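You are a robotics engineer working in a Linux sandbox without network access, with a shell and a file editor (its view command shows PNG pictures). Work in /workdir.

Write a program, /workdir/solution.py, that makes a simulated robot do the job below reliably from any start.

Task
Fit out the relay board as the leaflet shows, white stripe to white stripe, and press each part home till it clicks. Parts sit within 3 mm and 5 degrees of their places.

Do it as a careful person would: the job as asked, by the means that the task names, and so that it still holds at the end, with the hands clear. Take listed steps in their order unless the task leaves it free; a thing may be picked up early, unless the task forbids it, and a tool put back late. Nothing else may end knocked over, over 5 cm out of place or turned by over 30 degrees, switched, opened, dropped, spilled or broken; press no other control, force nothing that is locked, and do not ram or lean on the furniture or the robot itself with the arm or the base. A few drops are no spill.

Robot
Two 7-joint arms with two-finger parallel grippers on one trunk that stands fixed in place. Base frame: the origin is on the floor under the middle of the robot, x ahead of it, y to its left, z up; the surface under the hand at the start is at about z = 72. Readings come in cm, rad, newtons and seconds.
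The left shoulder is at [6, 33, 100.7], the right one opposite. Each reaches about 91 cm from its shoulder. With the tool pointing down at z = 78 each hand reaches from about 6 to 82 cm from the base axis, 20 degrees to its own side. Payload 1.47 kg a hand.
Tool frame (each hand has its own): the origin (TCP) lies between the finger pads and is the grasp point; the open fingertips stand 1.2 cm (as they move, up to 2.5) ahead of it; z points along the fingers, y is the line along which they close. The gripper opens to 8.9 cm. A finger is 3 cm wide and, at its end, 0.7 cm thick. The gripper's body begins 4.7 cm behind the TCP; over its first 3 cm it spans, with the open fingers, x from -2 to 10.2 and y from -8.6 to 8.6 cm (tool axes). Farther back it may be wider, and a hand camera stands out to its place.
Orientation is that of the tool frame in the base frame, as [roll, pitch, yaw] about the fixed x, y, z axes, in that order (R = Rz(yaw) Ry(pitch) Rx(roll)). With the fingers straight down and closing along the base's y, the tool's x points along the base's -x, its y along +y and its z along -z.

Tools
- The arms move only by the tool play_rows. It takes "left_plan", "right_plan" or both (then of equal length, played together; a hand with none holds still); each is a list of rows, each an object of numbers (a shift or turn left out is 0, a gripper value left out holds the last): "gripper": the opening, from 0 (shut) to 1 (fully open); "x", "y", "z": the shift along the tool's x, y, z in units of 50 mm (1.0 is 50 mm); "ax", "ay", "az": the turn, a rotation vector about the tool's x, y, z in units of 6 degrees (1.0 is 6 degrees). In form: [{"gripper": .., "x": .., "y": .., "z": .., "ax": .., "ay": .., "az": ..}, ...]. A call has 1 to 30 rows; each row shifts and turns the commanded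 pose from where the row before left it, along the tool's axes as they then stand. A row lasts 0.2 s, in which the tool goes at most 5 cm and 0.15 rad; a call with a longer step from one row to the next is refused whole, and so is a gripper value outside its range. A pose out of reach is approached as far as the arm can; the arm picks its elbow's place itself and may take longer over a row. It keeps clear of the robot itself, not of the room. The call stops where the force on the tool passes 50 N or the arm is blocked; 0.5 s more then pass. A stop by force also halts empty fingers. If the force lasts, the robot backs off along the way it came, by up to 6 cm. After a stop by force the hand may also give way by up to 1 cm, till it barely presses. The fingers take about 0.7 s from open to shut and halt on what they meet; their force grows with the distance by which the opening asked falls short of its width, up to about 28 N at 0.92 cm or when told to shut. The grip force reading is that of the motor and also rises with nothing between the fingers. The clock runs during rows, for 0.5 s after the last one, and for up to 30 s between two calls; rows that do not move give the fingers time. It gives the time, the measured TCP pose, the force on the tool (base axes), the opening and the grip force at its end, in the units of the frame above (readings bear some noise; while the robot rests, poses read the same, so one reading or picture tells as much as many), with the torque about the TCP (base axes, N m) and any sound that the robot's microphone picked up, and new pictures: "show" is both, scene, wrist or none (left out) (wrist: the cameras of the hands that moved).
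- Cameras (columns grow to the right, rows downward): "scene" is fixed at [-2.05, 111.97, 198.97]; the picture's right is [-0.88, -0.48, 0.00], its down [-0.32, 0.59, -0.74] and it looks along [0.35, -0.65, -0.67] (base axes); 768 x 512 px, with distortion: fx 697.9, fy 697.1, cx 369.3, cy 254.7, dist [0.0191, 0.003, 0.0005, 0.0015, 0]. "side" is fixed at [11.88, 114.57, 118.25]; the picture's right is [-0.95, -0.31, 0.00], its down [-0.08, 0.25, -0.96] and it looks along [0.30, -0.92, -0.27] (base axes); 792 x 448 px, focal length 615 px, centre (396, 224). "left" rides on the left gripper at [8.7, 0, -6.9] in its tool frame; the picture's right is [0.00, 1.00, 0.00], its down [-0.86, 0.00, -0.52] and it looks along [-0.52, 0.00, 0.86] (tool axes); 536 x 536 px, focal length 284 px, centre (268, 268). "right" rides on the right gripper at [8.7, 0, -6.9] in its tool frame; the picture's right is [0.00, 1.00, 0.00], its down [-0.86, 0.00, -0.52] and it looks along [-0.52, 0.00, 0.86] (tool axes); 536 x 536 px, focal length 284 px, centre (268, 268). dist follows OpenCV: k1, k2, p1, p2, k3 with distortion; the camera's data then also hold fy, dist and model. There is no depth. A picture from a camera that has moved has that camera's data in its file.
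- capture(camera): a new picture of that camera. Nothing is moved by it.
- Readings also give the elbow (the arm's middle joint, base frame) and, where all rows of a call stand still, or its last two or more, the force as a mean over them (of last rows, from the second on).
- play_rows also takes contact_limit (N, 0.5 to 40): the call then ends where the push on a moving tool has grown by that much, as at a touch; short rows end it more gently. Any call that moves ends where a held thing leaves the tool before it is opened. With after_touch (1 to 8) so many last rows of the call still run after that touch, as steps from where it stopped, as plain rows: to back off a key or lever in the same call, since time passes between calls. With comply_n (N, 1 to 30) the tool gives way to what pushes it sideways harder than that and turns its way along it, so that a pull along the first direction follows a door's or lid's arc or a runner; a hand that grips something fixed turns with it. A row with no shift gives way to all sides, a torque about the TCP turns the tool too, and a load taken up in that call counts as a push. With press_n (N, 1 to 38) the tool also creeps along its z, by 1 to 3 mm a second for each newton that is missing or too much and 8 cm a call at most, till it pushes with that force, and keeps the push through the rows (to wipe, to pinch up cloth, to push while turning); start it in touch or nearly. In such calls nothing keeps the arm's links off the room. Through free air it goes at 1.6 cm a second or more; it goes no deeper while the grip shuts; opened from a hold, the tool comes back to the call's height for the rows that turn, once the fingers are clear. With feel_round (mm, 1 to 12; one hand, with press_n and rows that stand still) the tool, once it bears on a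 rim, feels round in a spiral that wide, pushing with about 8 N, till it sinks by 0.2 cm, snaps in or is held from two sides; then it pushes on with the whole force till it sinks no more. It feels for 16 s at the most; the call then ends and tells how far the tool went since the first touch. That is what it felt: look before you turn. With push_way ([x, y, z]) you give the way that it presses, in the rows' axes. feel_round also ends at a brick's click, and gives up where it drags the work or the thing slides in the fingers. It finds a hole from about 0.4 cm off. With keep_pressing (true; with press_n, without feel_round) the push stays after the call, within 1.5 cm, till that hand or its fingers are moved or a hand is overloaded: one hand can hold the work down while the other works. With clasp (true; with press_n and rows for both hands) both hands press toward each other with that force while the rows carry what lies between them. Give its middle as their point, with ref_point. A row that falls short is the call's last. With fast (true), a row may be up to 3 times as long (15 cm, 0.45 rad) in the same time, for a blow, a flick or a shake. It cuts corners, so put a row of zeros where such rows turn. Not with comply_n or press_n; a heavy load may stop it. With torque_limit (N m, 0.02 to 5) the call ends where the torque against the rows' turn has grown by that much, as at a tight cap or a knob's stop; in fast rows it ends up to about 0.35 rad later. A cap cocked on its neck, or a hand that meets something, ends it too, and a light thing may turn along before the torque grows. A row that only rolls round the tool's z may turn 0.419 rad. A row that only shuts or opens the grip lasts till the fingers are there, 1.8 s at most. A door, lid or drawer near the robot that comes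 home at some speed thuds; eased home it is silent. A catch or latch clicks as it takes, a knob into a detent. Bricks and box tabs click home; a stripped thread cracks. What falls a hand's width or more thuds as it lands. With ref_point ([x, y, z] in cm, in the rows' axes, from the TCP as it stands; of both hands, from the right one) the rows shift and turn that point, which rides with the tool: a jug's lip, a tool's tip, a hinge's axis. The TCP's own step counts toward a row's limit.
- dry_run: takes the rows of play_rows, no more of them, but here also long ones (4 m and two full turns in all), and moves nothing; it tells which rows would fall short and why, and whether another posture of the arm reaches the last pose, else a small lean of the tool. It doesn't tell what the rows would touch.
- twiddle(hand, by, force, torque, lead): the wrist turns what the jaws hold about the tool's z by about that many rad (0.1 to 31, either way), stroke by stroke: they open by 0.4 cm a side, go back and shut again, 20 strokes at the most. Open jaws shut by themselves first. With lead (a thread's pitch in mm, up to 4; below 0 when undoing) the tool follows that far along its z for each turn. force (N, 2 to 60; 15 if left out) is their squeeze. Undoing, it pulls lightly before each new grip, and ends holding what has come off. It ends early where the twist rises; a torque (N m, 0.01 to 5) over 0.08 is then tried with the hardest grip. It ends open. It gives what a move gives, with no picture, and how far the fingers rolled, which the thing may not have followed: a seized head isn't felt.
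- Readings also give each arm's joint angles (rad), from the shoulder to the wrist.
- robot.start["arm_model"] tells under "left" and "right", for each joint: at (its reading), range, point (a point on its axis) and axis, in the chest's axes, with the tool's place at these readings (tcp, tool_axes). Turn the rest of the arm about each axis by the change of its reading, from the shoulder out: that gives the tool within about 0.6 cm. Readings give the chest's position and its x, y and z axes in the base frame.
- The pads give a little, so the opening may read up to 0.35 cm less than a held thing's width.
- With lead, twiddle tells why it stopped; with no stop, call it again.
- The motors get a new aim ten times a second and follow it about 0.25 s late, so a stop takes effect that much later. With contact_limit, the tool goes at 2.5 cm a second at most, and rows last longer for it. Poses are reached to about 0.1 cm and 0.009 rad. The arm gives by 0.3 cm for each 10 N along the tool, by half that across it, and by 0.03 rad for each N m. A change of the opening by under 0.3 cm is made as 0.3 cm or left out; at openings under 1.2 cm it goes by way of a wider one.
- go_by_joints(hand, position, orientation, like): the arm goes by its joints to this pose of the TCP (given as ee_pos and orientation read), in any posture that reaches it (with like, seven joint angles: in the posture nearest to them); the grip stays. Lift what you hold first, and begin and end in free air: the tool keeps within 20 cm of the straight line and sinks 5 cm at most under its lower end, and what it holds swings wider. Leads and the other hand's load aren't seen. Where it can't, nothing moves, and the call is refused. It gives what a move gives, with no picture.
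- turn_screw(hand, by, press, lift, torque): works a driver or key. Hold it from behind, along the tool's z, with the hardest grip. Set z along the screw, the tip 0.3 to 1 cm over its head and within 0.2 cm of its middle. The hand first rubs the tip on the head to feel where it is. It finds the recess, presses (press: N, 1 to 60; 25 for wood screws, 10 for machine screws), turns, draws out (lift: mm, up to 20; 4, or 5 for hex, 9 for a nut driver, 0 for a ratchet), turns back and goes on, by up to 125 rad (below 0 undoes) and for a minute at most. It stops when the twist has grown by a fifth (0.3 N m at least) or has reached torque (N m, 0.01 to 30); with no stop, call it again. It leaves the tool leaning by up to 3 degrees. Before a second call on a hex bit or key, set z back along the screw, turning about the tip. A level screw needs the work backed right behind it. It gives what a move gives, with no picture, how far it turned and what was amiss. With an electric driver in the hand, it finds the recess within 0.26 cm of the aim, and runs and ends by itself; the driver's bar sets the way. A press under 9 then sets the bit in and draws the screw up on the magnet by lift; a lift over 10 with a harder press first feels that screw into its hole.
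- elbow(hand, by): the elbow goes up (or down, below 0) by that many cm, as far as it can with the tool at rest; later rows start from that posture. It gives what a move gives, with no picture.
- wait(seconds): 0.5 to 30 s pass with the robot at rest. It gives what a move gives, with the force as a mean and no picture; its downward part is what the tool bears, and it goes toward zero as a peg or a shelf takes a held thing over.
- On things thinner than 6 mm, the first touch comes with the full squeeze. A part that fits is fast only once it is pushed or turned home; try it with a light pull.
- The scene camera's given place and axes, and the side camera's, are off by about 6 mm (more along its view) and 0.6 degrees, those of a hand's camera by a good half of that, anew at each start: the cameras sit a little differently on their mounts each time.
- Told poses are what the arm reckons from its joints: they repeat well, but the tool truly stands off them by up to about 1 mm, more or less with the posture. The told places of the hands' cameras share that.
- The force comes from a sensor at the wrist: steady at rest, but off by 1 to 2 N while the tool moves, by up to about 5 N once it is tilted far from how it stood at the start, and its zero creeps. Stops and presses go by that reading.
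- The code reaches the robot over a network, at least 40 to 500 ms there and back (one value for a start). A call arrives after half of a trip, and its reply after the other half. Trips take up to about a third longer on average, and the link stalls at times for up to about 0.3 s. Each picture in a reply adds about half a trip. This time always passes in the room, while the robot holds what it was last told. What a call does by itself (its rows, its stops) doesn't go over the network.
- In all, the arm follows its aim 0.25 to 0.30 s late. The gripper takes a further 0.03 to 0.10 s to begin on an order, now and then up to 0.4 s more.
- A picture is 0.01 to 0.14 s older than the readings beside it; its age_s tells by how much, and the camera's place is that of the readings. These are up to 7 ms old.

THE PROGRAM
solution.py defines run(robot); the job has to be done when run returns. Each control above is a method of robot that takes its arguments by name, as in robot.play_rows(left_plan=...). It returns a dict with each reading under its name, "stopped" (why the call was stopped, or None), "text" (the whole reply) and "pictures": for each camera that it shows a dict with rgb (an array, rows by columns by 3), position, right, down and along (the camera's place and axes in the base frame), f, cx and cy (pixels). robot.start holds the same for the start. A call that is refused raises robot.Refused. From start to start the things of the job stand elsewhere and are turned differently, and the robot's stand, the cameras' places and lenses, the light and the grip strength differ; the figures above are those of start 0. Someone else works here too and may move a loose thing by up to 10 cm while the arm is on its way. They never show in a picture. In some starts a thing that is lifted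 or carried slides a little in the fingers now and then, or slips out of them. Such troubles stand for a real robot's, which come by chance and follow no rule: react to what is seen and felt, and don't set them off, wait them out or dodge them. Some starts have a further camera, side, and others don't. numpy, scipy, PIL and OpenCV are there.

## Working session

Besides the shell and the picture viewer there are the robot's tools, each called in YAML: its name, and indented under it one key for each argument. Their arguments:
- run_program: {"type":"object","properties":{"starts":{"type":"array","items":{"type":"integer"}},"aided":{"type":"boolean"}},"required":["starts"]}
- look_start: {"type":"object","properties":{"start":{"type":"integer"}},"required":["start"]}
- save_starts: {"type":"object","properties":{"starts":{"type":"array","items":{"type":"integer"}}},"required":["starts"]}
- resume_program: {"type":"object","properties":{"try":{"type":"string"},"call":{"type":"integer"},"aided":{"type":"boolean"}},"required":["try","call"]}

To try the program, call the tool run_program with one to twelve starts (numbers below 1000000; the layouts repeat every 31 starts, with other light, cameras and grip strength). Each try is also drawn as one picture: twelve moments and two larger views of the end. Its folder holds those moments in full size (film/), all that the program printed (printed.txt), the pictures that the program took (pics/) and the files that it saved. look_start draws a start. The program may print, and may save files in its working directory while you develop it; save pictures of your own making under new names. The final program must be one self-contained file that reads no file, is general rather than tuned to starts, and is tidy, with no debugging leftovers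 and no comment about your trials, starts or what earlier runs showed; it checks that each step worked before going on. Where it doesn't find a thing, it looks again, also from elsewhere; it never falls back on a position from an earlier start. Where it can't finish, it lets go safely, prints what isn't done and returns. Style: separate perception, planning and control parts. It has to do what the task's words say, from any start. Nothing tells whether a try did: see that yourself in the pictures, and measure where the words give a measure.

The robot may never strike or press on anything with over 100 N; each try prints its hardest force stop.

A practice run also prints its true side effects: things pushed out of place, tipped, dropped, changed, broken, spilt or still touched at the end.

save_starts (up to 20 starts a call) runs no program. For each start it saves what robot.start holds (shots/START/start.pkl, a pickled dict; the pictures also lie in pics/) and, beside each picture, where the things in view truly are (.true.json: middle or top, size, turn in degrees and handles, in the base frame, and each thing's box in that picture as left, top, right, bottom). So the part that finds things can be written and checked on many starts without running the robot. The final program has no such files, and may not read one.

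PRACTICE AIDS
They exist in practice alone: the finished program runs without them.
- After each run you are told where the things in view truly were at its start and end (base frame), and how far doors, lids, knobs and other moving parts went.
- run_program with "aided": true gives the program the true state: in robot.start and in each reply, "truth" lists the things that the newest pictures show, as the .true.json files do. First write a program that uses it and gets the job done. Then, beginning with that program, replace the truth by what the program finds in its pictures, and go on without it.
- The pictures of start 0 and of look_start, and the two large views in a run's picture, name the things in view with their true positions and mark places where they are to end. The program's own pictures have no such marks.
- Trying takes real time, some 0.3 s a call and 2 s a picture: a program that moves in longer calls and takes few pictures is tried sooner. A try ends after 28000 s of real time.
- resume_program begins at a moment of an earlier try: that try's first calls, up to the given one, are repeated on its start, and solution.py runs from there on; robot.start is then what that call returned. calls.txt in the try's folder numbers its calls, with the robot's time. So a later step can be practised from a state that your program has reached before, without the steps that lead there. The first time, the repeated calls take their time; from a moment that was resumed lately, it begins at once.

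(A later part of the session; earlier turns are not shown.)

```bash
cd /workdir/dev; cat src/f_scene.py src/g_arm.py src/i_control.py
```

```text
# ======================================================================================
# Perception: what is known of the table and the things on it
# ======================================================================================


class Part:
    """A part that has been seen: loose on the table, held in a hand or seated."""

    def __init__(self, kind, pose):
        self.kind, self.pose, self.state = kind, pose, "loose"
        self.failures, self.pressed = 0, False

    @property
    def place(self):
        return self.pose[:3, 3]

    @property
    def boxes(self):
        return placed(self.pose, self.kind.boxes)


class Room:
    """The board, the parts and all that the arms have to keep clear of."""

    def __init__(self, rng):
        self.rng, self.table, self.wall = rng, TABLE_GUESS, WORK_AREA[1][0]
        self.board, self.fixtures, self.clutter = None, [], []
        self.parts, self.seated, self.struck_off = [], {}, []
        self.unexplored = [span((66, 120), (-80, 80), (0, 100)), self.slab(10)]
        self.grid = ground_grid(*WORK_AREA, self.table, 0.5)
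        self.bare = self.seen = np.zeros(self.grid.shape[:2])
        self.in_use = np.ones(self.grid.shape[:2], bool)

    def slab(self, height):
        """The table and the space above it, up to a height."""
        return span((15, 130), (-100, 130), (0, self.table + height))

    def known(self, but=None):
        """Boxes of the things that pictures are expected to show."""
        parts = [part for part in self.parts if part is not but and part.state != "held"]
        return self.fixtures + [box for part in parts for box in part.boxes]

    def obstacles(self, but=None):
        wall = span((-60, 130), (self.wall - 30, self.wall), (0, 200))
        return self.known(but) + self.clutter + self.unexplored + [wall]

    def seat(self, kind, socket):
        """The pose of a part that sits in its socket."""
        return self.board @ shift(*SOCKETS[socket], kind.top)

    def note_seated(self, part, socket):
        part.state, part.pose, self.seated[socket] = "seated", self.seat(part.kind, socket), part

    def stands_in(self, part, socket):
        """Whether a part stands in a socket the right way round, be it home or not."""
        seat = self.seat(part.kind, socket)
        distance, angle = apart(part.kind.nearest(part.pose, seat), seat)
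        return distance < 1.0 and (abs(part.pose[2, 2]) > 0.95 if part.kind.round else angle < 15)

    def looks_home(self, part, socket, views):
        """Whether the views show a part on its seat, by its outline and by its paint."""
        kind, leeway = part.kind, [0.1] * 3 + [0.015] * 3
        seat = self.seat(kind, socket)
        fit = max((fit_part(kind, seat, views, self.known(part), reaches, leeway)
                   for reaches in ((6, 4, 2, 1.5), (3, 2, 1.5))), key=lambda each: each.support)
        painted, = self.finder(kind, seat[:3, 3], views, part).score(fit.pose[None]) > -1.5
        distance, angle = apart(fit.pose, seat)
        in_place = fit.support > 0.4 and distance < 0.4 and angle < 5
        return in_place and (painted or kind.paint == "grey")

    def set_board(self, board):
        self.board, self.table = board, board[2, 3] - SOCKET_HEIGHT
        self.fixtures = placed(board, BOARD) + self.fixtures[len(BOARD):]
        if self.unexplored:
            behind = board @ shift(10, 0, -SOCKET_HEIGHT) @ LEAFLET_SLOPE
            self.unexplored = placed(behind, [span((0, 30), (-80, 80), (0, 32))]) + [self.slab(7)]

    def find_fixtures(self, views):
        leaflet = find_leaflet(views, self.board, self.rng)
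        self.fixtures = placed(self.board, BOARD) + placed(leaflet, [LEAFLET])
        for holder in find_holders(views, self.board, self.rng):
            self.fixtures += placed(holder, [HOLDER])
        self.unexplored = []

    def map_table(self, views):
        """Notes where the table is bare; the wall is at its right end, and the rest is clutter."""
        for view in views:
            is_open = np.float32(~view.silhouette(view.hands + self.known(), 0.3))
            brown = likeness(blurred(view.colours(), 1.0), "brown")
            pixels = view.project(self.grid)
            self.seen = self.seen + (lookup(is_open, pixels) > 0.5)
            self.bare = self.bare + (lookup(brown * is_open, pixels) > 0.5)
        x, y = self.grid[..., 0], self.grid[..., 1]
        length = 0.5 * ((self.bare > 0.5 * self.seen) & (x > 32) & (x < 75)).sum(0)
        ends = y[0][(y[0] < self.board[1, 3] - 20) & (length < 8)]
        self.wall = min(self.wall, ends.max(initial=y.min()))
        explained = y < self.wall + 1
        for box in self.fixtures:
            explained |= box_distance(box, self.grid + 0.1 * Z) < 2
            explained |= box_distance(box, self.grid + 8 * Z) < 0
        cluttered = ndimage.binary_opening((self.bare == 0) & ~explained, np.ones((11, 11)))
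        self.in_use, self.clutter = ~ndimage.binary_dilation(cluttered, iterations=3), []
        self.in_use &= (y > self.wall + 1) & (y < self.board[1, 3] + PARTS_RANGE)
        for j in range(0, cluttered.shape[1], 5):
            strip = cluttered[:, j:j + 5].any(1) & (x[:, 0] > 32)
            for run, in ndimage.find_objects(ndimage.label(strip)[0]):
                along, across = x[[run.start, run.stop - 1], 0], (y[0, j], y[0, j] + 2.5)
                self.clutter.append(span(along, across, (0, self.table + CLUTTER_HEIGHT)))

    def loose(self, kind):
        return [part for part in self.parts if part.kind is kind and part.state == "loose"]

    def around(self, place, reach, but):
        """The loose parts near a place."""
        return [part for part in self.parts if part.state == "loose" and part is not but
                and np.linalg.norm(part.place - place) < reach]

    def missing(self, kind):
        wanted = sum(name == kind.name for name, _ in LEAFLET_ORDER)
        return wanted - sum(part.kind is kind for part in self.parts)

    def finder(self, kind, place, views, but=None):
        return Finder(kind, place, views, self.known(but), self.table, self.rng)

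    def find_parts(self, views):
        """Adds the parts that the views show and that aren't yet listed."""
        for kind in filter(self.missing, KINDS.values()):
            evidences = (Evidence(view, self.known(), self.table) for view in views)
            heights = kind.half.min() + np.array([0.3, 1.6, 3])
            grid, doubtful = self.grid + np.multiply.outer(heights, Z)[:, None, None], []
            for place in vote(kind, evidences, grid, self.in_use, self.missing(kind) + 4):
                chosen = best_views(views, place, self.known(), 3)
                if self.missing(kind) and len(chosen) > 1 and self.vacant(place):
                    sighting = self.finder(kind, place, chosen).anyhow(place)
                    if sighting.convincing and sighting.support > 0.6:
                        self.add(kind, sighting.pose)
                    elif sighting.convincing:
                        doubtful.append(sighting)
            for sighting in sorted(doubtful, key=lambda seen: self.strikes(seen.pose) - seen.merit):
                self.add(kind, sighting.pose)

    def strikes(self, pose):
        """How often a closer look has failed to show a part at about this place."""
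        return sum(apart(pose, other)[0] < 3 for other in self.struck_off)

    def vacant(self, place):
        return all(box_distance(box, place) > 0.3 for box in self.known())

    def add(self, kind, pose):
        if self.missing(kind) and self.vacant(pose[:3, 3]):
            self.parts.append(Part(kind, pose))

    def check_parts(self, views, parts, afresh=None):
        """Refits those of the loose parts that the views show, and strikes off any that is gone."""
        for part in [part for part in parts if part.state == "loose"]:
            chosen = best_views(views, part.place, self.known(part), 3)
            if len(chosen) > 1:
                finder = self.finder(part.kind, part.place, chosen, part)
                sighting = finder.near(part.pose)
                if part is afresh or not sighting.convincing:
                    sighting = finder.anyhow(part.place, sighting)
                part.pose = sighting.pose
                if not sighting.convincing:
                    self.parts.remove(part)
                    self.struck_off.append(part.pose)
# ======================================================================================
# Planning: the arms
# ======================================================================================

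SHOULDER = np.array([6.0, 33.0, 0.0])
UPPER_ARM = np.array([5.25, 0, 29.3])
FOREARM = np.array([-7.75, 0, 34.25])
WRIST = np.array([-7.6, 0, 24.68])
LOWEST = np.array([-3.0, -1.9, -3.0, 0.55, -3.0, 0.12, -2.98])
HIGHEST = np.array([3.0, 1.9, 3.0, 2.85, 3.0, 2.7, 2.98])
SWIVELS = np.arange(-75, 76, 7.5)
# Balls that cover the left arm: the joint that each rides on, its middle there and its radius.
BALLS = np.array([(1, 0, -8, 0, 6), (1, 0, -5, 9, 5.4), (1, 0, 0, 18, 5), (2, 0, 0, -6, 5),
                  (3, 0, 0, 0, 5.5), (3, 0, 8, 0, 5.6), (3, -4, 6, 6, 5), (3, -7.75, 1, 14, 5),
                  (4, 0, 0, -15, 4.8), (4, 0, -4, -8, 4.8), (4, 0, -7.5, 0, 4.8), (5, 0, 0, 0, 4.6),
                  (6, 0, 0, -10, 4.6), (6, 0, 0, -4, 4.6), (6, 0, 0, 2, 4.6)])
FLANGE = np.array([-1, -1, 1])


def zyz_angles(rotation, sign):
    return np.stack([np.arctan2(sign * rotation[..., 1, 2], sign * rotation[..., 0, 2]),
                     sign * np.arccos(np.clip(rotation[..., 2, 2], -1, 1)),
                     np.arctan2(sign * rotation[..., 2, 1], -sign * rotation[..., 2, 0])], -1)


def square_to(v, axis):
    return unit(v - (v * axis).sum(-1, keepdims=True) * axis)


def corner(a, b, opposite):
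    """The angle between two sides of a triangle."""
    return np.arccos(np.clip((a * a + b * b - opposite * opposite) / (2 * a * b), -1, 1))


class Arm:
    """The kinematics of one arm; the right one mirrors the left."""

    def __init__(self, side, chest):
        self.side = side
        self.shoulder = np.array(chest) + SHOULDER * [1, side, 1]
        self.signs = np.resize([-side, 1], 7)

    def links(self, joints):
        """Rotations and origins of the seven links."""
        angles, rotations, rotation = np.asarray(joints) * self.signs, [], np.eye(3)
        for j in range(7):
            a, b = (0, 1) if j % 2 == 0 else (2, 0)
            step = np.tile(np.eye(3), angles.shape[:-1] + (1, 1))
            step[..., a, a] = step[..., b, b] = np.cos(angles[..., j])
            step[..., b, a], step[..., a, b] = np.sin(angles[..., j]), -np.sin(angles[..., j])
            rotation = rotation @ step
            rotations.append(rotation)
        shoulder = self.shoulder + 0 * angles[..., :3]
        elbow = shoulder + rotations[2] @ UPPER_ARM
        wrist = elbow + rotations[3] @ FOREARM
        return rotations, [shoulder, shoulder, shoulder + rotations[2] @ (UPPER_ARM * Z), elbow,
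                           wrist, wrist, wrist + rotations[5] @ (WRIST - 15 * Z)]

    def tool(self, joints):
        rotations, origins = self.links(joints)
        return frame(rotations[6] * FLANGE, origins[5] + rotations[5] @ WRIST)

    def balls(self, joints):
        rotations, origins = self.links(joints)
        middles = BALLS[:, 1:4] * [1, self.side, 1]
        return np.stack([origins[j] + rotations[j] @ middle
                         for j, middle in zip(BALLS[:, 0].astype(int), middles)], -2)

    def solve(self, tools):
        """For each tool pose, a posture for every swivel and shoulder bend, and which are valid."""
        tip, pointing = tools[:, None, :3, 3], tools[:, None, :3, 2]
        swivel = np.radians(SWIVELS)[:, None]
        upper, fore = np.linalg.norm(UPPER_ARM), np.linalg.norm(FOREARM)
        to_wrist = tip - WRIST[2] * pointing - self.shoulder + 0 * swivel
        offset = -square_to(to_wrist, pointing)
        for _ in range(30):
            length = np.linalg.norm(to_wrist - WRIST[0] * offset, axis=-1, keepdims=True)
            line = (to_wrist - WRIST[0] * offset) / length
            up = square_to(Z, line)
            out = np.cos(swivel) * up + np.sin(swivel) * self.side * np.cross(up, line)
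            rise = corner(upper, length, fore) + np.arctan2(UPPER_ARM[0], UPPER_ARM[2])
            fall = corner(fore, length, upper) + np.arctan2(-FOREARM[0], FOREARM[2])
            fore_axis = np.cos(fall) * line - np.sin(fall) * out
            offset = unit(0.3 * offset - 0.7 * square_to(fore_axis, pointing))
        hinge = np.cross(out, line)
        upper_link, fore_link = (np.stack([np.cross(hinge, axis), hinge, axis], -1) for axis in
                                 (np.cos(rise) * line + np.sin(rise) * out, fore_axis))
        wrist = zyz_angles(np.swapaxes(fore_link, -1, -2) @ (tools[:, None, :3, :3] * FLANGE), 1)
        joints = np.concatenate([np.dstack([zyz_angles(upper_link, sign), rise + fall, wrist])
                                 for sign in (1, -1)], 1) * self.signs
        valid = np.abs(self.tool(joints) - tools[:, None]).max((2, 3)) < 0.01
        return joints, valid & ((joints > LOWEST) & (joints < HIGHEST)).all(-1)
# ======================================================================================
# Control: the robot's tools
# ======================================================================================

ROW_SHIFT, ROW_TURN, MOST_ROWS = 5.0, np.radians(6), 30
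Load = namedtuple("Load", "part grasp")


class Setback(Exception):
    """A step didn't go as planned."""


class Blocked(Setback):
    """The hands can't get at a place that they need to reach for a part."""

    def __init__(self, text, part, place):
        super().__init__(text)
        self.part, self.place = part, place


class Lost(Setback):
    """A search has found nothing."""


class Hand:
    """One arm with its gripper and camera, as last read."""

    def __init__(self, name, start):
        self.name, self.camera = name, Camera()
        self.arm = Arm(1 if name == "left" else -1, start["chest position"])
        self.load, self.way_out, self.refusals = None, None, []
        self.read(start)
        self.aim = self.tool

    def read(self, reply):
        turned = Rotation.from_euler("xyz", reply[self.name + "_orientation"]).as_matrix()
        self.tool = frame(turned, reply[self.name + "_ee_pos"])
        self.joints = np.array(reply[self.name + "_joint angles"])
        self.width = reply[self.name + "_width"]

    @property
    def boxes(self):
        """What rides on the tool, in its frame."""
        held = placed(inverse(self.load.grasp.pose), self.load.part.kind.boxes) if self.load else []
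        return hand_boxes(self.width) + held

    @property
    def load_pose(self):
        return self.tool @ inverse(self.load.grasp.pose)

    def take(self, part, grasp, pose):
        """Notes that the fingers have shut on a part that is now at this pose."""
        grasp = grasp._replace(pose=inverse(pose) @ self.tool)
        self.load, part.state, part.pressed = Load(part, grasp), "held", False

    @property
    def empty(self):
        return self.width < 0.6

    def grips(self, grasp):
        return -0.5 < self.width - grasp.width < 0.35

    def refused(self, start, end):
        return any(np.abs(np.r_[start, end] - way).max() < 0.15 for way in self.refusals)


class Rig:
    """Plays the robot's tools and keeps the hands' readings."""

    def __init__(self, robot):
        self.robot, self.clicked = robot, False
        self.hands = {name: Hand(name, robot.start) for name in HANDS}

    def note(self, reply):
        for hand in self.hands.values():
            hand.read(reply)
        self.clicked |= bool(re.search("heard.*(snap|click)", reply["text"]))
        return reply["stopped"]

    def picture(self, hand, reply=None):
        """A view of the hand's camera, from a reply or newly taken."""
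        picture = (reply or self.robot.capture(camera=hand.name))["pictures"][hand.name]
        tools = {name: each.tool for name, each in self.hands.items()}
        widths = {name: each.width for name, each in self.hands.items()}
        return View(hand.name, hand.camera, picture, tools, widths)

    def play(self, hand, rows, **options):
        try:
            return self.note(self.robot.play_rows(**{hand.name + "_plan": rows}, **options))
        except self.robot.Refused as refusal:
            raise Setback(f"the {hand.name} arm refused a move: {refusal}") from None

    def slide(self, hand, *tools, step=3.5, **options):
        """Moves the tool in straight lines through the poses; returns why it stopped short."""
        poses = [hand.aim]
        for tool in tools:
            start, (distance, angle) = poses[-1], apart(poses[-1], tool)
            count = min(int(max(distance / step, angle / 7)) + 1, MOST_ROWS // len(tools))
            poses += [between(start, tool, (i + 1) / count) for i in range(count)]
        poses = np.array(poses)
        moves = untwist(inverse(poses[:-1]) @ poses[1:]) / np.repeat([ROW_SHIFT, ROW_TURN], 3)
        rows = [dict(zip(("x", "y", "z", "ax", "ay", "az"), move.tolist())) for move in moves]
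        stopped = self.play(hand, rows, **options)
        hand.aim = hand.tool if stopped or apart(hand.tool, tools[-1])[0] > 0.5 else tools[-1]
        return stopped

    def grip(self, hand, opening):
        self.play(hand, [{"gripper": float(np.clip(opening / FULL_OPEN, 0, 1))}])

    def open(self, hand, opening):
        if abs(hand.width - opening) > 0.15:
            self.grip(hand, opening)

    def swing(self, hand, tool, posture):
        """Goes to a pose by the joints; False if the robot refuses."""
        try:
            stopped = self.note(self.robot.go_by_joints(
                hand=hand.name, position=tool[:3, 3].tolist(), like=posture.tolist(),
                orientation=Rotation.from_matrix(tool[:3, :3]).as_euler("xyz").tolist()))
        except self.robot.Refused:
            hand.refusals.append(np.r_[hand.joints, posture])
            return False
        arrived = apart(hand.tool, tool)[0] < 0.8
        hand.aim = tool if arrived and not stopped else hand.tool
        if hand.load and hand.empty:
            raise Setback(f"the {hand.load.part.kind.name} slipped out of the {hand.name} hand")
        if stopped or not arrived:
            raise Setback(f"the {hand.name} arm didn't get where it was sent: {stopped}")
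        return True

    def press(self, hand, force, **options):
        """Pushes straight down with a force, from where the tool is in touch."""
        way = (hand.tool[:3, :3].T @ -Z).tolist()
        stopped = self.play(hand, [{"z": 0.0}] * 10, press_n=force, push_way=way, **options)
        hand.aim = hand.tool
        if not stopped:
            # A push leaves the commanded pose beyond the tool; this brings it back.
            self.swing(hand, hand.tool, hand.joints)
```

```bash
cd /workdir/dev; cat src/h_plan.py
```

```text
# ======================================================================================
# Planning: postures, routes, grasps and hand-overs
# ======================================================================================

DOWN = frame(np.diag([1.0, -1.0, -1.0]))
CAMERA_SEAT = np.array([8.7, 0, -6.9])
CAMERA_TILT = 31.1
JOINT_WEIGHTS = np.array([0.5, 1, 0.5, 1, 0.5, 0.5, 0.1])
APPROACH = 6.0
WAY_IN = np.array([APPROACH, 2, -0.3])
LIFT = 7.0
RELEASE = 0.55
LEAST_GAP = 0.12
MEETING_PLACES = [(45, 0, 10), (45, 0, 13), (51, 0, 13), (39, 0, 11), (45, 8, 12), (45, -8, 12)]

# A goal is a tool pose with the posture to take there. A grasp is the tool's pose in a part's
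# frame, with the part's width between the pads and the opening with which to come in.
Goal = namedtuple("Goal", "tool joints cost")
Grasp = namedtuple("Grasp", "pose width opening")
Insertion = namedtuple("Insertion", "cost hand roll lean joints")
Pick = namedtuple("Pick", "hand grasp goal purpose")
Pass = namedtuple("Pass", "giving taking insertion grasp")


def first(count, options):
    return itertools.islice(options, count)


def back_off(tool, distance):
    return tool @ frame(position=np.multiply.outer(distance, -Z))


def raised(tool, height):
    return frame(position=np.multiply.outer(height, Z)) @ tool


def slant(tools):
    """Degrees by which the fingers don't point straight down."""
    return np.degrees(np.arccos(np.clip(-tools[..., 2, 2], -1, 1)))


def grip_width(kind, closing):
    """A part's width along a direction of its frame."""
    return 2 * (kind.half[0] if kind.round else kind.corners[:, np.abs(closing[:2]).argmax()].max())


def top_grasp(kind, roll, lean, cover):
    """The grasp from above, with the camera turned by roll from the stripe."""
    pose = shift(0, 0, kind.top - cover) @ turn(Z, roll) @ DOWN @ turn(Y, lean)
    width = grip_width(kind, pose[:3, 1])
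    spare = PAD_HALF * abs(np.sin(np.radians(lean)))
    return Grasp(back_off(pose, fingertip(width) + 0.6 * spare), width, width + 1.3)


def taking_grasp(kind, giving, insertion):
    """The deepest grasp for an insertion that keeps clear of the giving hand, and its cost."""
    giver = placed(giving.pose, hand_boxes(giving.width))
    for tool in back_off(giving.pose, np.array([0, 2, 5])):
        giver += placed(tool, hand_boxes(giving.width + 2 * RELEASE))
    for less in (0, 0.1, 0.2, 0.3, 0.4):
        taking = top_grasp(kind, insertion.roll, insertion.lean, kind.covers[1] - less)
        tools = back_off(taking.pose, np.array([0, 2, APPROACH]))
        if all(clearance(tools, hand_boxes(width), giver, 0.3).min() > 0.2
               for width in (taking.width, taking.opening)):
            return taking, 3 * less
    return None, None


def passing_grasps(part):
    """Tool poses in a part's frame that pinch its pin end and leave its top free.

    Returns the poses, the widths and the costs.
    """
    kind, rows = part.kind, []
    near_square = np.add.outer((0, 90, 180, 270), (0, -5, 5, -10, 10)).ravel()
    rolls = range(0, 360, 10) if kind.round else near_square
    from_side = frame(np.c_[-Z, -Y, -X])
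    lying = abs(part.pose[2, 2]) < 0.7
    for roll, lean in itertools.product(rolls, [-5, 5, *range(-40, 41, 10)]):
        facing = turn(Z, roll) @ from_side @ turn(Y, lean)
        tilt = slant(part.pose @ facing)
        if tilt > (42 if lying else 72):
            continue
        width = grip_width(kind, facing[:3, 1])
        square = roll if kind.round else 90 * np.round(roll / 90)
        deep = 0.35 if kind.round else grip_width(kind, turn(Z, square)[:3, 0]) / 2
        faces = [ground_grid((0.05 - deep, deep), (0.05 - kind.top, kind.top), side, 0.1)
                 for side in (width / 2, -width / 2)]
        faces = carry(turn(Z, square), np.reshape(faces, (2, -1, 3))[..., [0, 2, 1]])
        edge = kind.covers[0] - kind.top - 0.6 * deep * np.tan(np.radians(abs(lean)))
        pivot = shift(0, 0, edge) @ facing @ shift(PAD_HALF, 0, 0)
        local = carry(inverse(pivot), faces)
        depths = np.arange(-1.0, (1.0 if kind.round else deep) + 0.1, 0.1)
        under = (np.abs(local[..., 0]) < PAD_HALF) & (local[..., 2] < depths[:, None, None])
        full = 2 * deep * kind.covers[0]
        for depth, area in zip(depths, 0.01 * under.sum(2).min(1)):
            if area > min(0.6 * full, 0.9) * (1.5 if kind.round else 1):
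                cost = 2 * max(0, 1 - area / full) + (tilt / 35) ** 2 + (lean / 25) ** 2 * lying
                cost += abs(roll - square) / 6 + kind.round * max(0, 0.9 - depth)
                rows.append((back_off(pivot, fingertip(width) - depth), width, cost))
    return rows


def any_grasps(part):
    """Tool poses in a part's frame whose pads meet it at two places opposite each other.

    Such a grasp is good enough to carry the part elsewhere. Returns what passing_grasps does.
    """
    rows, skin = [], part.kind.surface
    asides, depths = np.array(list(itertools.product(np.arange(-1.6, 1.7, 0.4),
                                                     np.arange(-1.2, 1.3, 0.2)))).T
    leans = [np.eye(4)] + [turn(Z, way) @ turn(X, tilt) @ turn(Z, -way)
                           for tilt in (15, 30) for way in range(0, 360, 60)]
    heading = np.degrees(np.arctan2(part.pose[1, 2], part.pose[0, 2]))
    for lean, yaw in itertools.product(leans, range(0, 180, 10)):
        facing = frame(part.pose[:3, :3].T) @ turn(Z, heading) @ lean @ turn(Z, yaw) @ DOWN
        local = carry(inverse(facing), skin)
        x, y, z = local.T
        inward = np.minimum(PAD_HALF - np.abs(x - asides[:, None]), depths[:, None] - z)
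        ends, rims, patches = [], 0, []
        for side in (1, -1):
            reach = np.where(inward > 0.22, side * y, -9)
            ends.append(reach.max(1))
            rims = np.maximum(rims, np.where(inward > -0.08, side * y, -9).max(1) - ends[-1])
            touching = (reach > ends[-1][:, None] - 0.05)[..., None]
            patches.append([pick(np.where(touching, local[:, ::2], far), 1)
                            for pick, far in ((np.min, 9), (np.max, -9))])
        (low_a, high_a), (low_b, high_b) = patches
        overlap = np.minimum(high_a, high_b) - np.maximum(low_a, low_b)
        width = np.ceil((ends[0] + ends[1]) * 10) / 10
        skew = np.linalg.norm(np.minimum(overlap, 0), axis=1) / np.maximum(width, 0.1)
        cost = 6 * skew - np.clip(overlap, 0, 0.7).sum(1) + (slant(lean @ DOWN) / 35) ** 2
        cost += 0.5 * np.abs(asides) + np.maximum(0, 0.5 - depths)
        for i in np.nonzero((width > 0.7) & (rims < 0.07) & (skew < 0.3))[0]:
            pose = facing @ shift(asides[i], (ends[0][i] - ends[1][i]) / 2,
                                  depths[i] - fingertip(width[i]))
            rows += [(pose, width[i], cost[i]), (pose @ turn(Z, 180), width[i], cost[i])]
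    return rows


class Planner:
    """Chooses poses and postures that the arms reach and that keep clear of everything."""

    def __init__(self, room, hands):
        self.room, self.hands = room, hands
        self.rests = {}
        for hand in hands.values():
            side = hand.arm.side
            tool = shift(36, 33 * side, room.table + 26) @ turn(Z, 140 * side) @ DOWN
            self.rests[hand] = self.reach(hand, tool[None], alone=True)

    def other(self, hand):
        return self.hands[OTHER[hand.name]]

    def arm_gap(self, hand, joints, other_joints=None):
        """For each posture, the gap between the arm and the room or the other arm."""
        balls, other, room = hand.arm.balls(joints), self.other(hand), self.room
        tall = [box for box in room.obstacles() if box.pose[2, 3] + box.half[2] > room.table + 9]
        gaps = [box_distance(box, balls) for box in tall + [room.slab(4)]]
        if other_joints is not None:
            to_balls = np.linalg.norm(balls[..., None, :] - other.arm.balls(other_joints), axis=-1)
            other_hand = placed(other.arm.tool(other_joints), other.boxes)
            gaps += [(to_balls - BALLS[:, 4]).min(-1) - 2]
            gaps += [box_distance(box, balls) - 1 for box in other_hand]
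        return (np.min(gaps, 0) - BALLS[:, 4]).min(-1)

    def reach(self, hand, tools, other_joints=None, alone=False, like=None):
        """The best posture at the first tool pose from which the arm follows the rest, or None.

        It keeps clear of the other arm, as that stands or in other_joints, unless it is alone.
        It is near to the posture like, or else to the present one.
        """
        joints, valid = hand.arm.solve(tools)
        valid = valid.all(0) & (np.abs(joints - joints[0]).max((0, 2)) < 0.9)
        if not valid.any():
            return None
        joints, swivel = joints[:, valid], np.tile(SWIVELS, 2)[valid]
        if other_joints is None and not alone:
            other_joints = self.other(hand).joints
        gap = self.arm_gap(hand, joints, other_joints).min(0)
        strain = 4 * np.maximum(0, 0.95 - joints[..., 3]) + 4 * np.maximum(0, 0.5 - joints[..., 5])
        strain += 3 * np.maximum(0, np.abs(joints[..., ::2]) - [2.6, 1.8, 2.6, 2.6]).sum(-1)
        cost = strain.max(0) + 0.3 * np.maximum(0, 4 - gap) + (swivel / 45) ** 2
        travel = np.abs(joints[0] - (hand.joints if like is None else like)) @ JOINT_WEIGHTS
        best = np.where(gap > 0.8, cost + 0.4 * travel, np.inf).argmin()
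        return Goal(tools[0], joints[0, best], cost[best]) if gap[best] > 0.8 else None

    def surroundings(self, hand):
        """What a travelling hand has to keep clear of."""
        other = self.other(hand)
        return self.room.obstacles() + [self.room.slab(3.2)] + placed(other.tool, other.boxes)

    def route(self, hand, goal):
        """Postures through which the arm gets to a goal by its joints, or None."""
        obstacles, other = self.surroundings(hand), self.other(hand)
        other_balls = other.arm.balls(other.joints)

        def gaps(joints):
            tools = hand.arm.tool(joints)
            inside = carry(inverse(tools), other_balls)
            to_arm = np.min([box_distance(box, inside) - BALLS[:, 4] for box in hand.boxes], (0, 2))
            to_room = np.minimum(clearance(tools, hand.boxes, obstacles), to_arm - 1)
            return np.c_[to_room, self.arm_gap(hand, joints, other.joints)]

        at_start, at_goal = gaps(np.array([hand.joints, goal.joints]))
        if at_goal.min() < 0.4:
            return None
        needed = np.minimum(1.8, np.minimum(at_start, at_goal) - 0.15)

        @functools.cache
        def clear(i, j):
            steps = int(np.abs(stops[i] - stops[j]) @ [25, 40, 25, 30, 15, 20, 8]) + 3
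            joints = np.linspace(stops[i], stops[j], min(steps, 90))
            path = hand.arm.tool(joints)[:, :3, 3]
            stray = np.linalg.norm(path - np.linspace(path[0], path[-1], len(path)), axis=1).max()
            if stray > 17 or path[:, 2].min() < path[[0, -1], 2].min() - 4:
                return False
            return not hand.refused(stops[i], stops[j]) and (gaps(joints) > needed).all()

        stops = [hand.joints, goal.joints]
        if clear(0, 1):
            return stops[1:]
        stops += self.detours(hand, goal)
        vias = range(2, len(stops))
        paths = [(0, *some, 1) for count in (1, 2) for some in itertools.permutations(vias, count)]
        paths.sort(key=lambda path: len(path) + np.abs(np.diff(np.take(stops, path, 0).T)).sum())
        for path in paths:
            if all(clear(i, j) for i, j in zip(path, path[1:])):
                return [stops[i] for i in path[1:]]
        return None

    def detours(self, hand, goal):
        """Postures with the hand higher and nearer to the robot than on its way to a goal."""
        for share in (0, 0.5, 1):
            joints = hand.joints + share * (goal.joints - hand.joints)
            tool = hand.arm.tool(joints)
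            inward = unit((hand.arm.shoulder + 30 * X - tool[:3, 3]) * [1, 0.5, 0])
            moves = np.array([(0, 5), (6, 5), (4, 12), (14, 10), (24, 14)]) @ [inward, Z]
            for postures, valid in zip(*hand.arm.solve(frame(position=moves) @ tool)):
                if valid.any():
                    postures = postures[valid]
                    cost = np.abs(postures - joints).sum(1)
                    cost += np.maximum(0, 3 - self.arm_gap(hand, postures, self.other(hand).joints))
                    yield postures[cost.argmin()]

    def looks(self, hand, target, distance, yaw, earlier=()):
        """Goals from which the camera sees a place, the best first; yaw is the camera's side."""
        off_axis = np.radians(CAMERA_TILT - (12 if distance > 21 else 3))
        outward = unit((target - hand.arm.shoulder) * [1, 1, 0])
        options = list(itertools.product(range(-165, 181, 15), (0, 12, 24, 36, -12), (1, 1.25)))
        turned, lean, farther = np.array(options).T
        tools = turn(np.cross(outward, Z), lean) @ turn(Z, yaw + turned) @ DOWN
        rays = tools[:, :3, :3] @ [np.sin(off_axis), 0, -np.cos(off_axis)]
        eyes = target + distance * farther[:, None] * rays
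        tools[:, :3, 3] = eyes - tools[:, :3, :3] @ CAMERA_SEAT
        cost = np.abs(turned) / 40 + np.abs(lean) / 18 + 4 * (farther - 1)
        for view in earlier:
            newness = np.linalg.norm(rays - unit(view.eye - target), axis=1)
            cost += 10 * np.maximum(0, 0.65 - newness)
        cost += 5 * hidden(eyes, target + Z, self.room.fixtures + [self.room.slab(-1)])
        free = clearance(tools, hand.boxes, self.surroundings(hand)) > 1.8
        for i in sorted(np.nonzero(free)[0], key=cost.__getitem__):
            goal = self.reach(hand, tools[[i]])
            if goal and goal.cost < 3:
                yield goal

    def insertions(self, part, socket):
        """The ways in which a hand can hold a part to press it into its socket, the best first."""
        kind, obstacles = part.kind, self.room.obstacles(part)
        seat, found = self.room.seat(kind, socket), []
        rolls = range(-105, 106, 15) if kind.round else (0, 90, 180, 270)
        for roll, lean in itertools.product(rolls, (0, 8, -8, 16, -16)):
            grasp = top_grasp(kind, roll, lean, kind.covers[1])
            tools = raised(seat @ grasp.pose, WAY_IN)
            boxes = hand_boxes(grasp.width + 2 * RELEASE)
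            gap = clearance(tools, boxes, obstacles).min()
            cost = abs(lean) / 12 + max(0, 1 - gap)
            cost += abs(roll) / 60 if kind.round else (grasp.width > grip_width(kind, X)) * 0.5
            for hand in self.hands.values():
                goal = gap > 0.25 and self.reach(hand, tools, alone=True)
                if goal:
                    found.append(Insertion(cost + goal.cost, hand, roll, lean, goal.joints))
        return sorted(found, key=lambda insertion: insertion.cost)

    def passes(self, giver, kind, grasp, insertions):
        """Ways to pass on a part that the giver has in this grasp, the best first."""
        taker, choices = self.other(giver), []
        for insertion in [insertion for insertion in insertions if insertion.hand is taker][:25]:
            taking, cost = taking_grasp(kind, grasp, insertion)
            if taking:
                choices.append((insertion.cost + cost, insertion, taking))
        choices.sort(key=lambda choice: choice[0])
        side, options = giver.arm.side, []
        for (cost, insertion, taking), tip, swing, spin, (x, y, z) in itertools.product(
                choices[:5], (25, 35, 45, 55, 65), (0, 25, -25), (0, 25, -25), MEETING_PLACES):
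            facing = turn(Z, swing) @ turn(X, -side * tip) @ turn(Z, 90 * side) @ DOWN
            part = facing @ inverse(grasp.pose)
            part = frame(part[:3, :3], (x, y, self.room.table + z)) @ turn(Z, spin)
            slants = slant(part @ np.array([grasp.pose, taking.pose]))
            extra = ((slants / 45) ** 2).sum() + abs(swing) / 50 + (abs(x - 45) + abs(y) + z) / 20
            options.append((cost + extra, part, insertion, taking))
        options.sort(key=lambda option: option[0])
        obstacles = self.room.obstacles() + [self.room.slab(2)]
        for _, part, insertion, taking in options[:150]:
            giving = back_off(part @ grasp.pose, np.array([0, APPROACH]))
            coming = back_off(part @ taking.pose, np.array([APPROACH, 0]))
            if clearance(np.r_[giving, coming], hand_boxes(4.5), obstacles).min() > 1.5:
                give = self.reach(giver, giving, alone=True)
                if give and give.cost < 1.5:
                    take = self.reach(taker, coming, give.joints, like=insertion.joints)
                    if take and take.cost < 1.5:
                        yield Pass(give, take, insertion, taking)

    def picks(self, part, insertions):
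        """Ways to pick a part up, the best first: to insert it, to pass it on, or to shift it."""
        kind, obstacles = part.kind, self.room.obstacles(part)
        for _, hand, roll, lean, _ in insertions if part.pose[2, 2] > 0.9 else ():
            grasp = top_grasp(kind, roll, lean, kind.covers[1])
            tools = back_off(part.pose @ grasp.pose, np.array([APPROACH, 2, 0]))
            goal = self.reach(hand, tools, alone=True)
            if goal and clearance(tools, hand_boxes(grasp.opening), obstacles).min() > LEAST_GAP:
                yield Pick(hand, grasp, goal, "insert")
        givers = {self.other(insertion.hand): insertion.cost for insertion in insertions[::-1]}
        for hand, grasp, goal in first(20, self.grasps(part, passing_grasps(part), givers)):
            if next(self.passes(hand, kind, grasp, insertions), None):
                yield Pick(hand, grasp, goal, "pass")
        either = dict.fromkeys(self.hands.values(), 0)
        for hand, grasp, goal in first(20, self.grasps(part, any_grasps(part), either)):
            if next(self.set_downs(hand, part, grasp), None):
                yield Pick(hand, grasp, goal, "shift")

    def grasps(self, part, rows, hands):
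        """Those of the grasps that one of the hands can make; hands maps each to an extra cost."""
        if not rows:
            return
        poses, widths, costs = map(np.array, zip(*rows))
        tools, obstacles, options = part.pose @ poses, self.room.obstacles(part), []
        for width in set(widths):
            rows = np.nonzero(widths == width)[0]
            rows = rows[clearance(tools[rows], hand_boxes(width), [self.room.slab(0)]) > 0.13]
            shut = clearance(tools[rows], hand_boxes(width), obstacles, 0.6)
            rows, shut = rows[shut > LEAST_GAP], shut[shut > LEAST_GAP]
            for spare in (0.6, 0.35, 0.22) if len(rows) else ():
                boxes = hand_boxes(width + 2 * spare)
                way = [back_off(tools[rows], distance) for distance in (0, 2.5, APPROACH)]
                gap = np.min([shut] + [clearance(stage, boxes, obstacles, 0.6) for stage in way], 0)
                cost, free = costs[rows] + 3 * (0.6 - spare) + 4 * (0.6 - gap), gap > LEAST_GAP
                options += [(own + extra, i, hand, width + 2 * spare)
                            for own, i in zip(cost[free], rows[free])
                            for hand, extra in hands.items()]
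        options.sort(key=lambda option: option[0])
        tried, queue = set(), []
        for cost, i, hand, opening in options + [(np.inf, None, None, None)]:
            while queue and queue[0][0] <= cost:
                yield heapq.heappop(queue)[2]
            key = hand and (hand.name, *np.round(poses[i, :3, :3], 2).ravel())
            if key and key not in tried:
                tried.add(key)
                way = np.array([back_off(tools[i], APPROACH), tools[i], raised(tools[i], LIFT)])
                goal = self.reach(hand, way, self.rests[self.other(hand)].joints)
                if goal and self.clear_of_rest(hand, tools[i]):
                    found = hand, Grasp(poses[i], widths[i], opening), goal
                    heapq.heappush(queue, (cost + goal.cost, len(tried), found))

    def clear_of_rest(self, hand, tool):
        """Whether a hand at this pose, or above it, keeps clear of the other at rest."""
        boxes = hand_boxes(FULL_OPEN)
        resting = placed(self.rests[self.other(hand)].tool, boxes)
        return clearance(raised(tool, np.array([0, 8.0])), boxes, resting, 4.0).min() > 3.5

    def set_downs(self, hand, part, grasp):
        """Goals above bare table, with the tool pose that lays the part down there."""
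        room, kind = self.room, part.kind
        facing = frame(hand.tool[:3, :3]) @ inverse(grasp.pose) if hand.load else part.pose
        up = facing[2, :3] * ([1, 1, abs(facing[2, 2]) > 0.8] if kind.round else 1)
        if not kind.round or up[2]:
            up = np.sign(up) * (np.abs(up) == np.abs(up).max())
        flat = frame(Rotation.align_vectors(Z, unit(up))[0].as_matrix())
        heading = np.degrees(np.arctan2(-flat[1, 2], -flat[0, 2]))
        on_round_side = kind.round and not up[2]
        lowest = kind.half[0] if on_round_side else -carry(flat, kind.corners)[:, 2].min()
        spots = ground_grid((34, 56), (-22, 23), room.table, 2.0).reshape(-1, 3)
        bare = ndimage.uniform_filter(np.float32(room.bare > 0.4 * room.seen), 9)
        cells = ((spots - room.grid[0, 0])[:, :2] / 0.5).astype(int)
        gap = np.min([box_distance(box, spots + Z) for box in room.obstacles(part)], 0)
        cost = np.maximum(0, 7 - gap) + np.linalg.norm(spots[:, :2] - [44, 0], axis=1) / 8
        cost += 5 * (1 - bare[cells[:, 0], cells[:, 1]])
        boxes = hand_boxes(grasp.width + 2 * RELEASE)
        for i, yaw in itertools.product(cost.argsort()[:8], (0, 45, -45, 90, -90, 135, -135, 180)):
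            tool = shift(spots[i] + lowest * Z) @ turn(Z, yaw - heading) @ flat @ grasp.pose
            tool = raised(tool, max(0, 0.1 - clearance(tool[None], boxes, [room.slab(0)])[0]))
            tools = raised(tool, np.array([APPROACH, 0]))
            free = clearance(tools, boxes, room.obstacles(part)).min() > 0.5
            if free and self.clear_of_rest(hand, tool):
                goal = self.reach(hand, tools, self.rests[self.other(hand)].joints)
                if goal and goal.cost < 1.5:
                    yield goal
```

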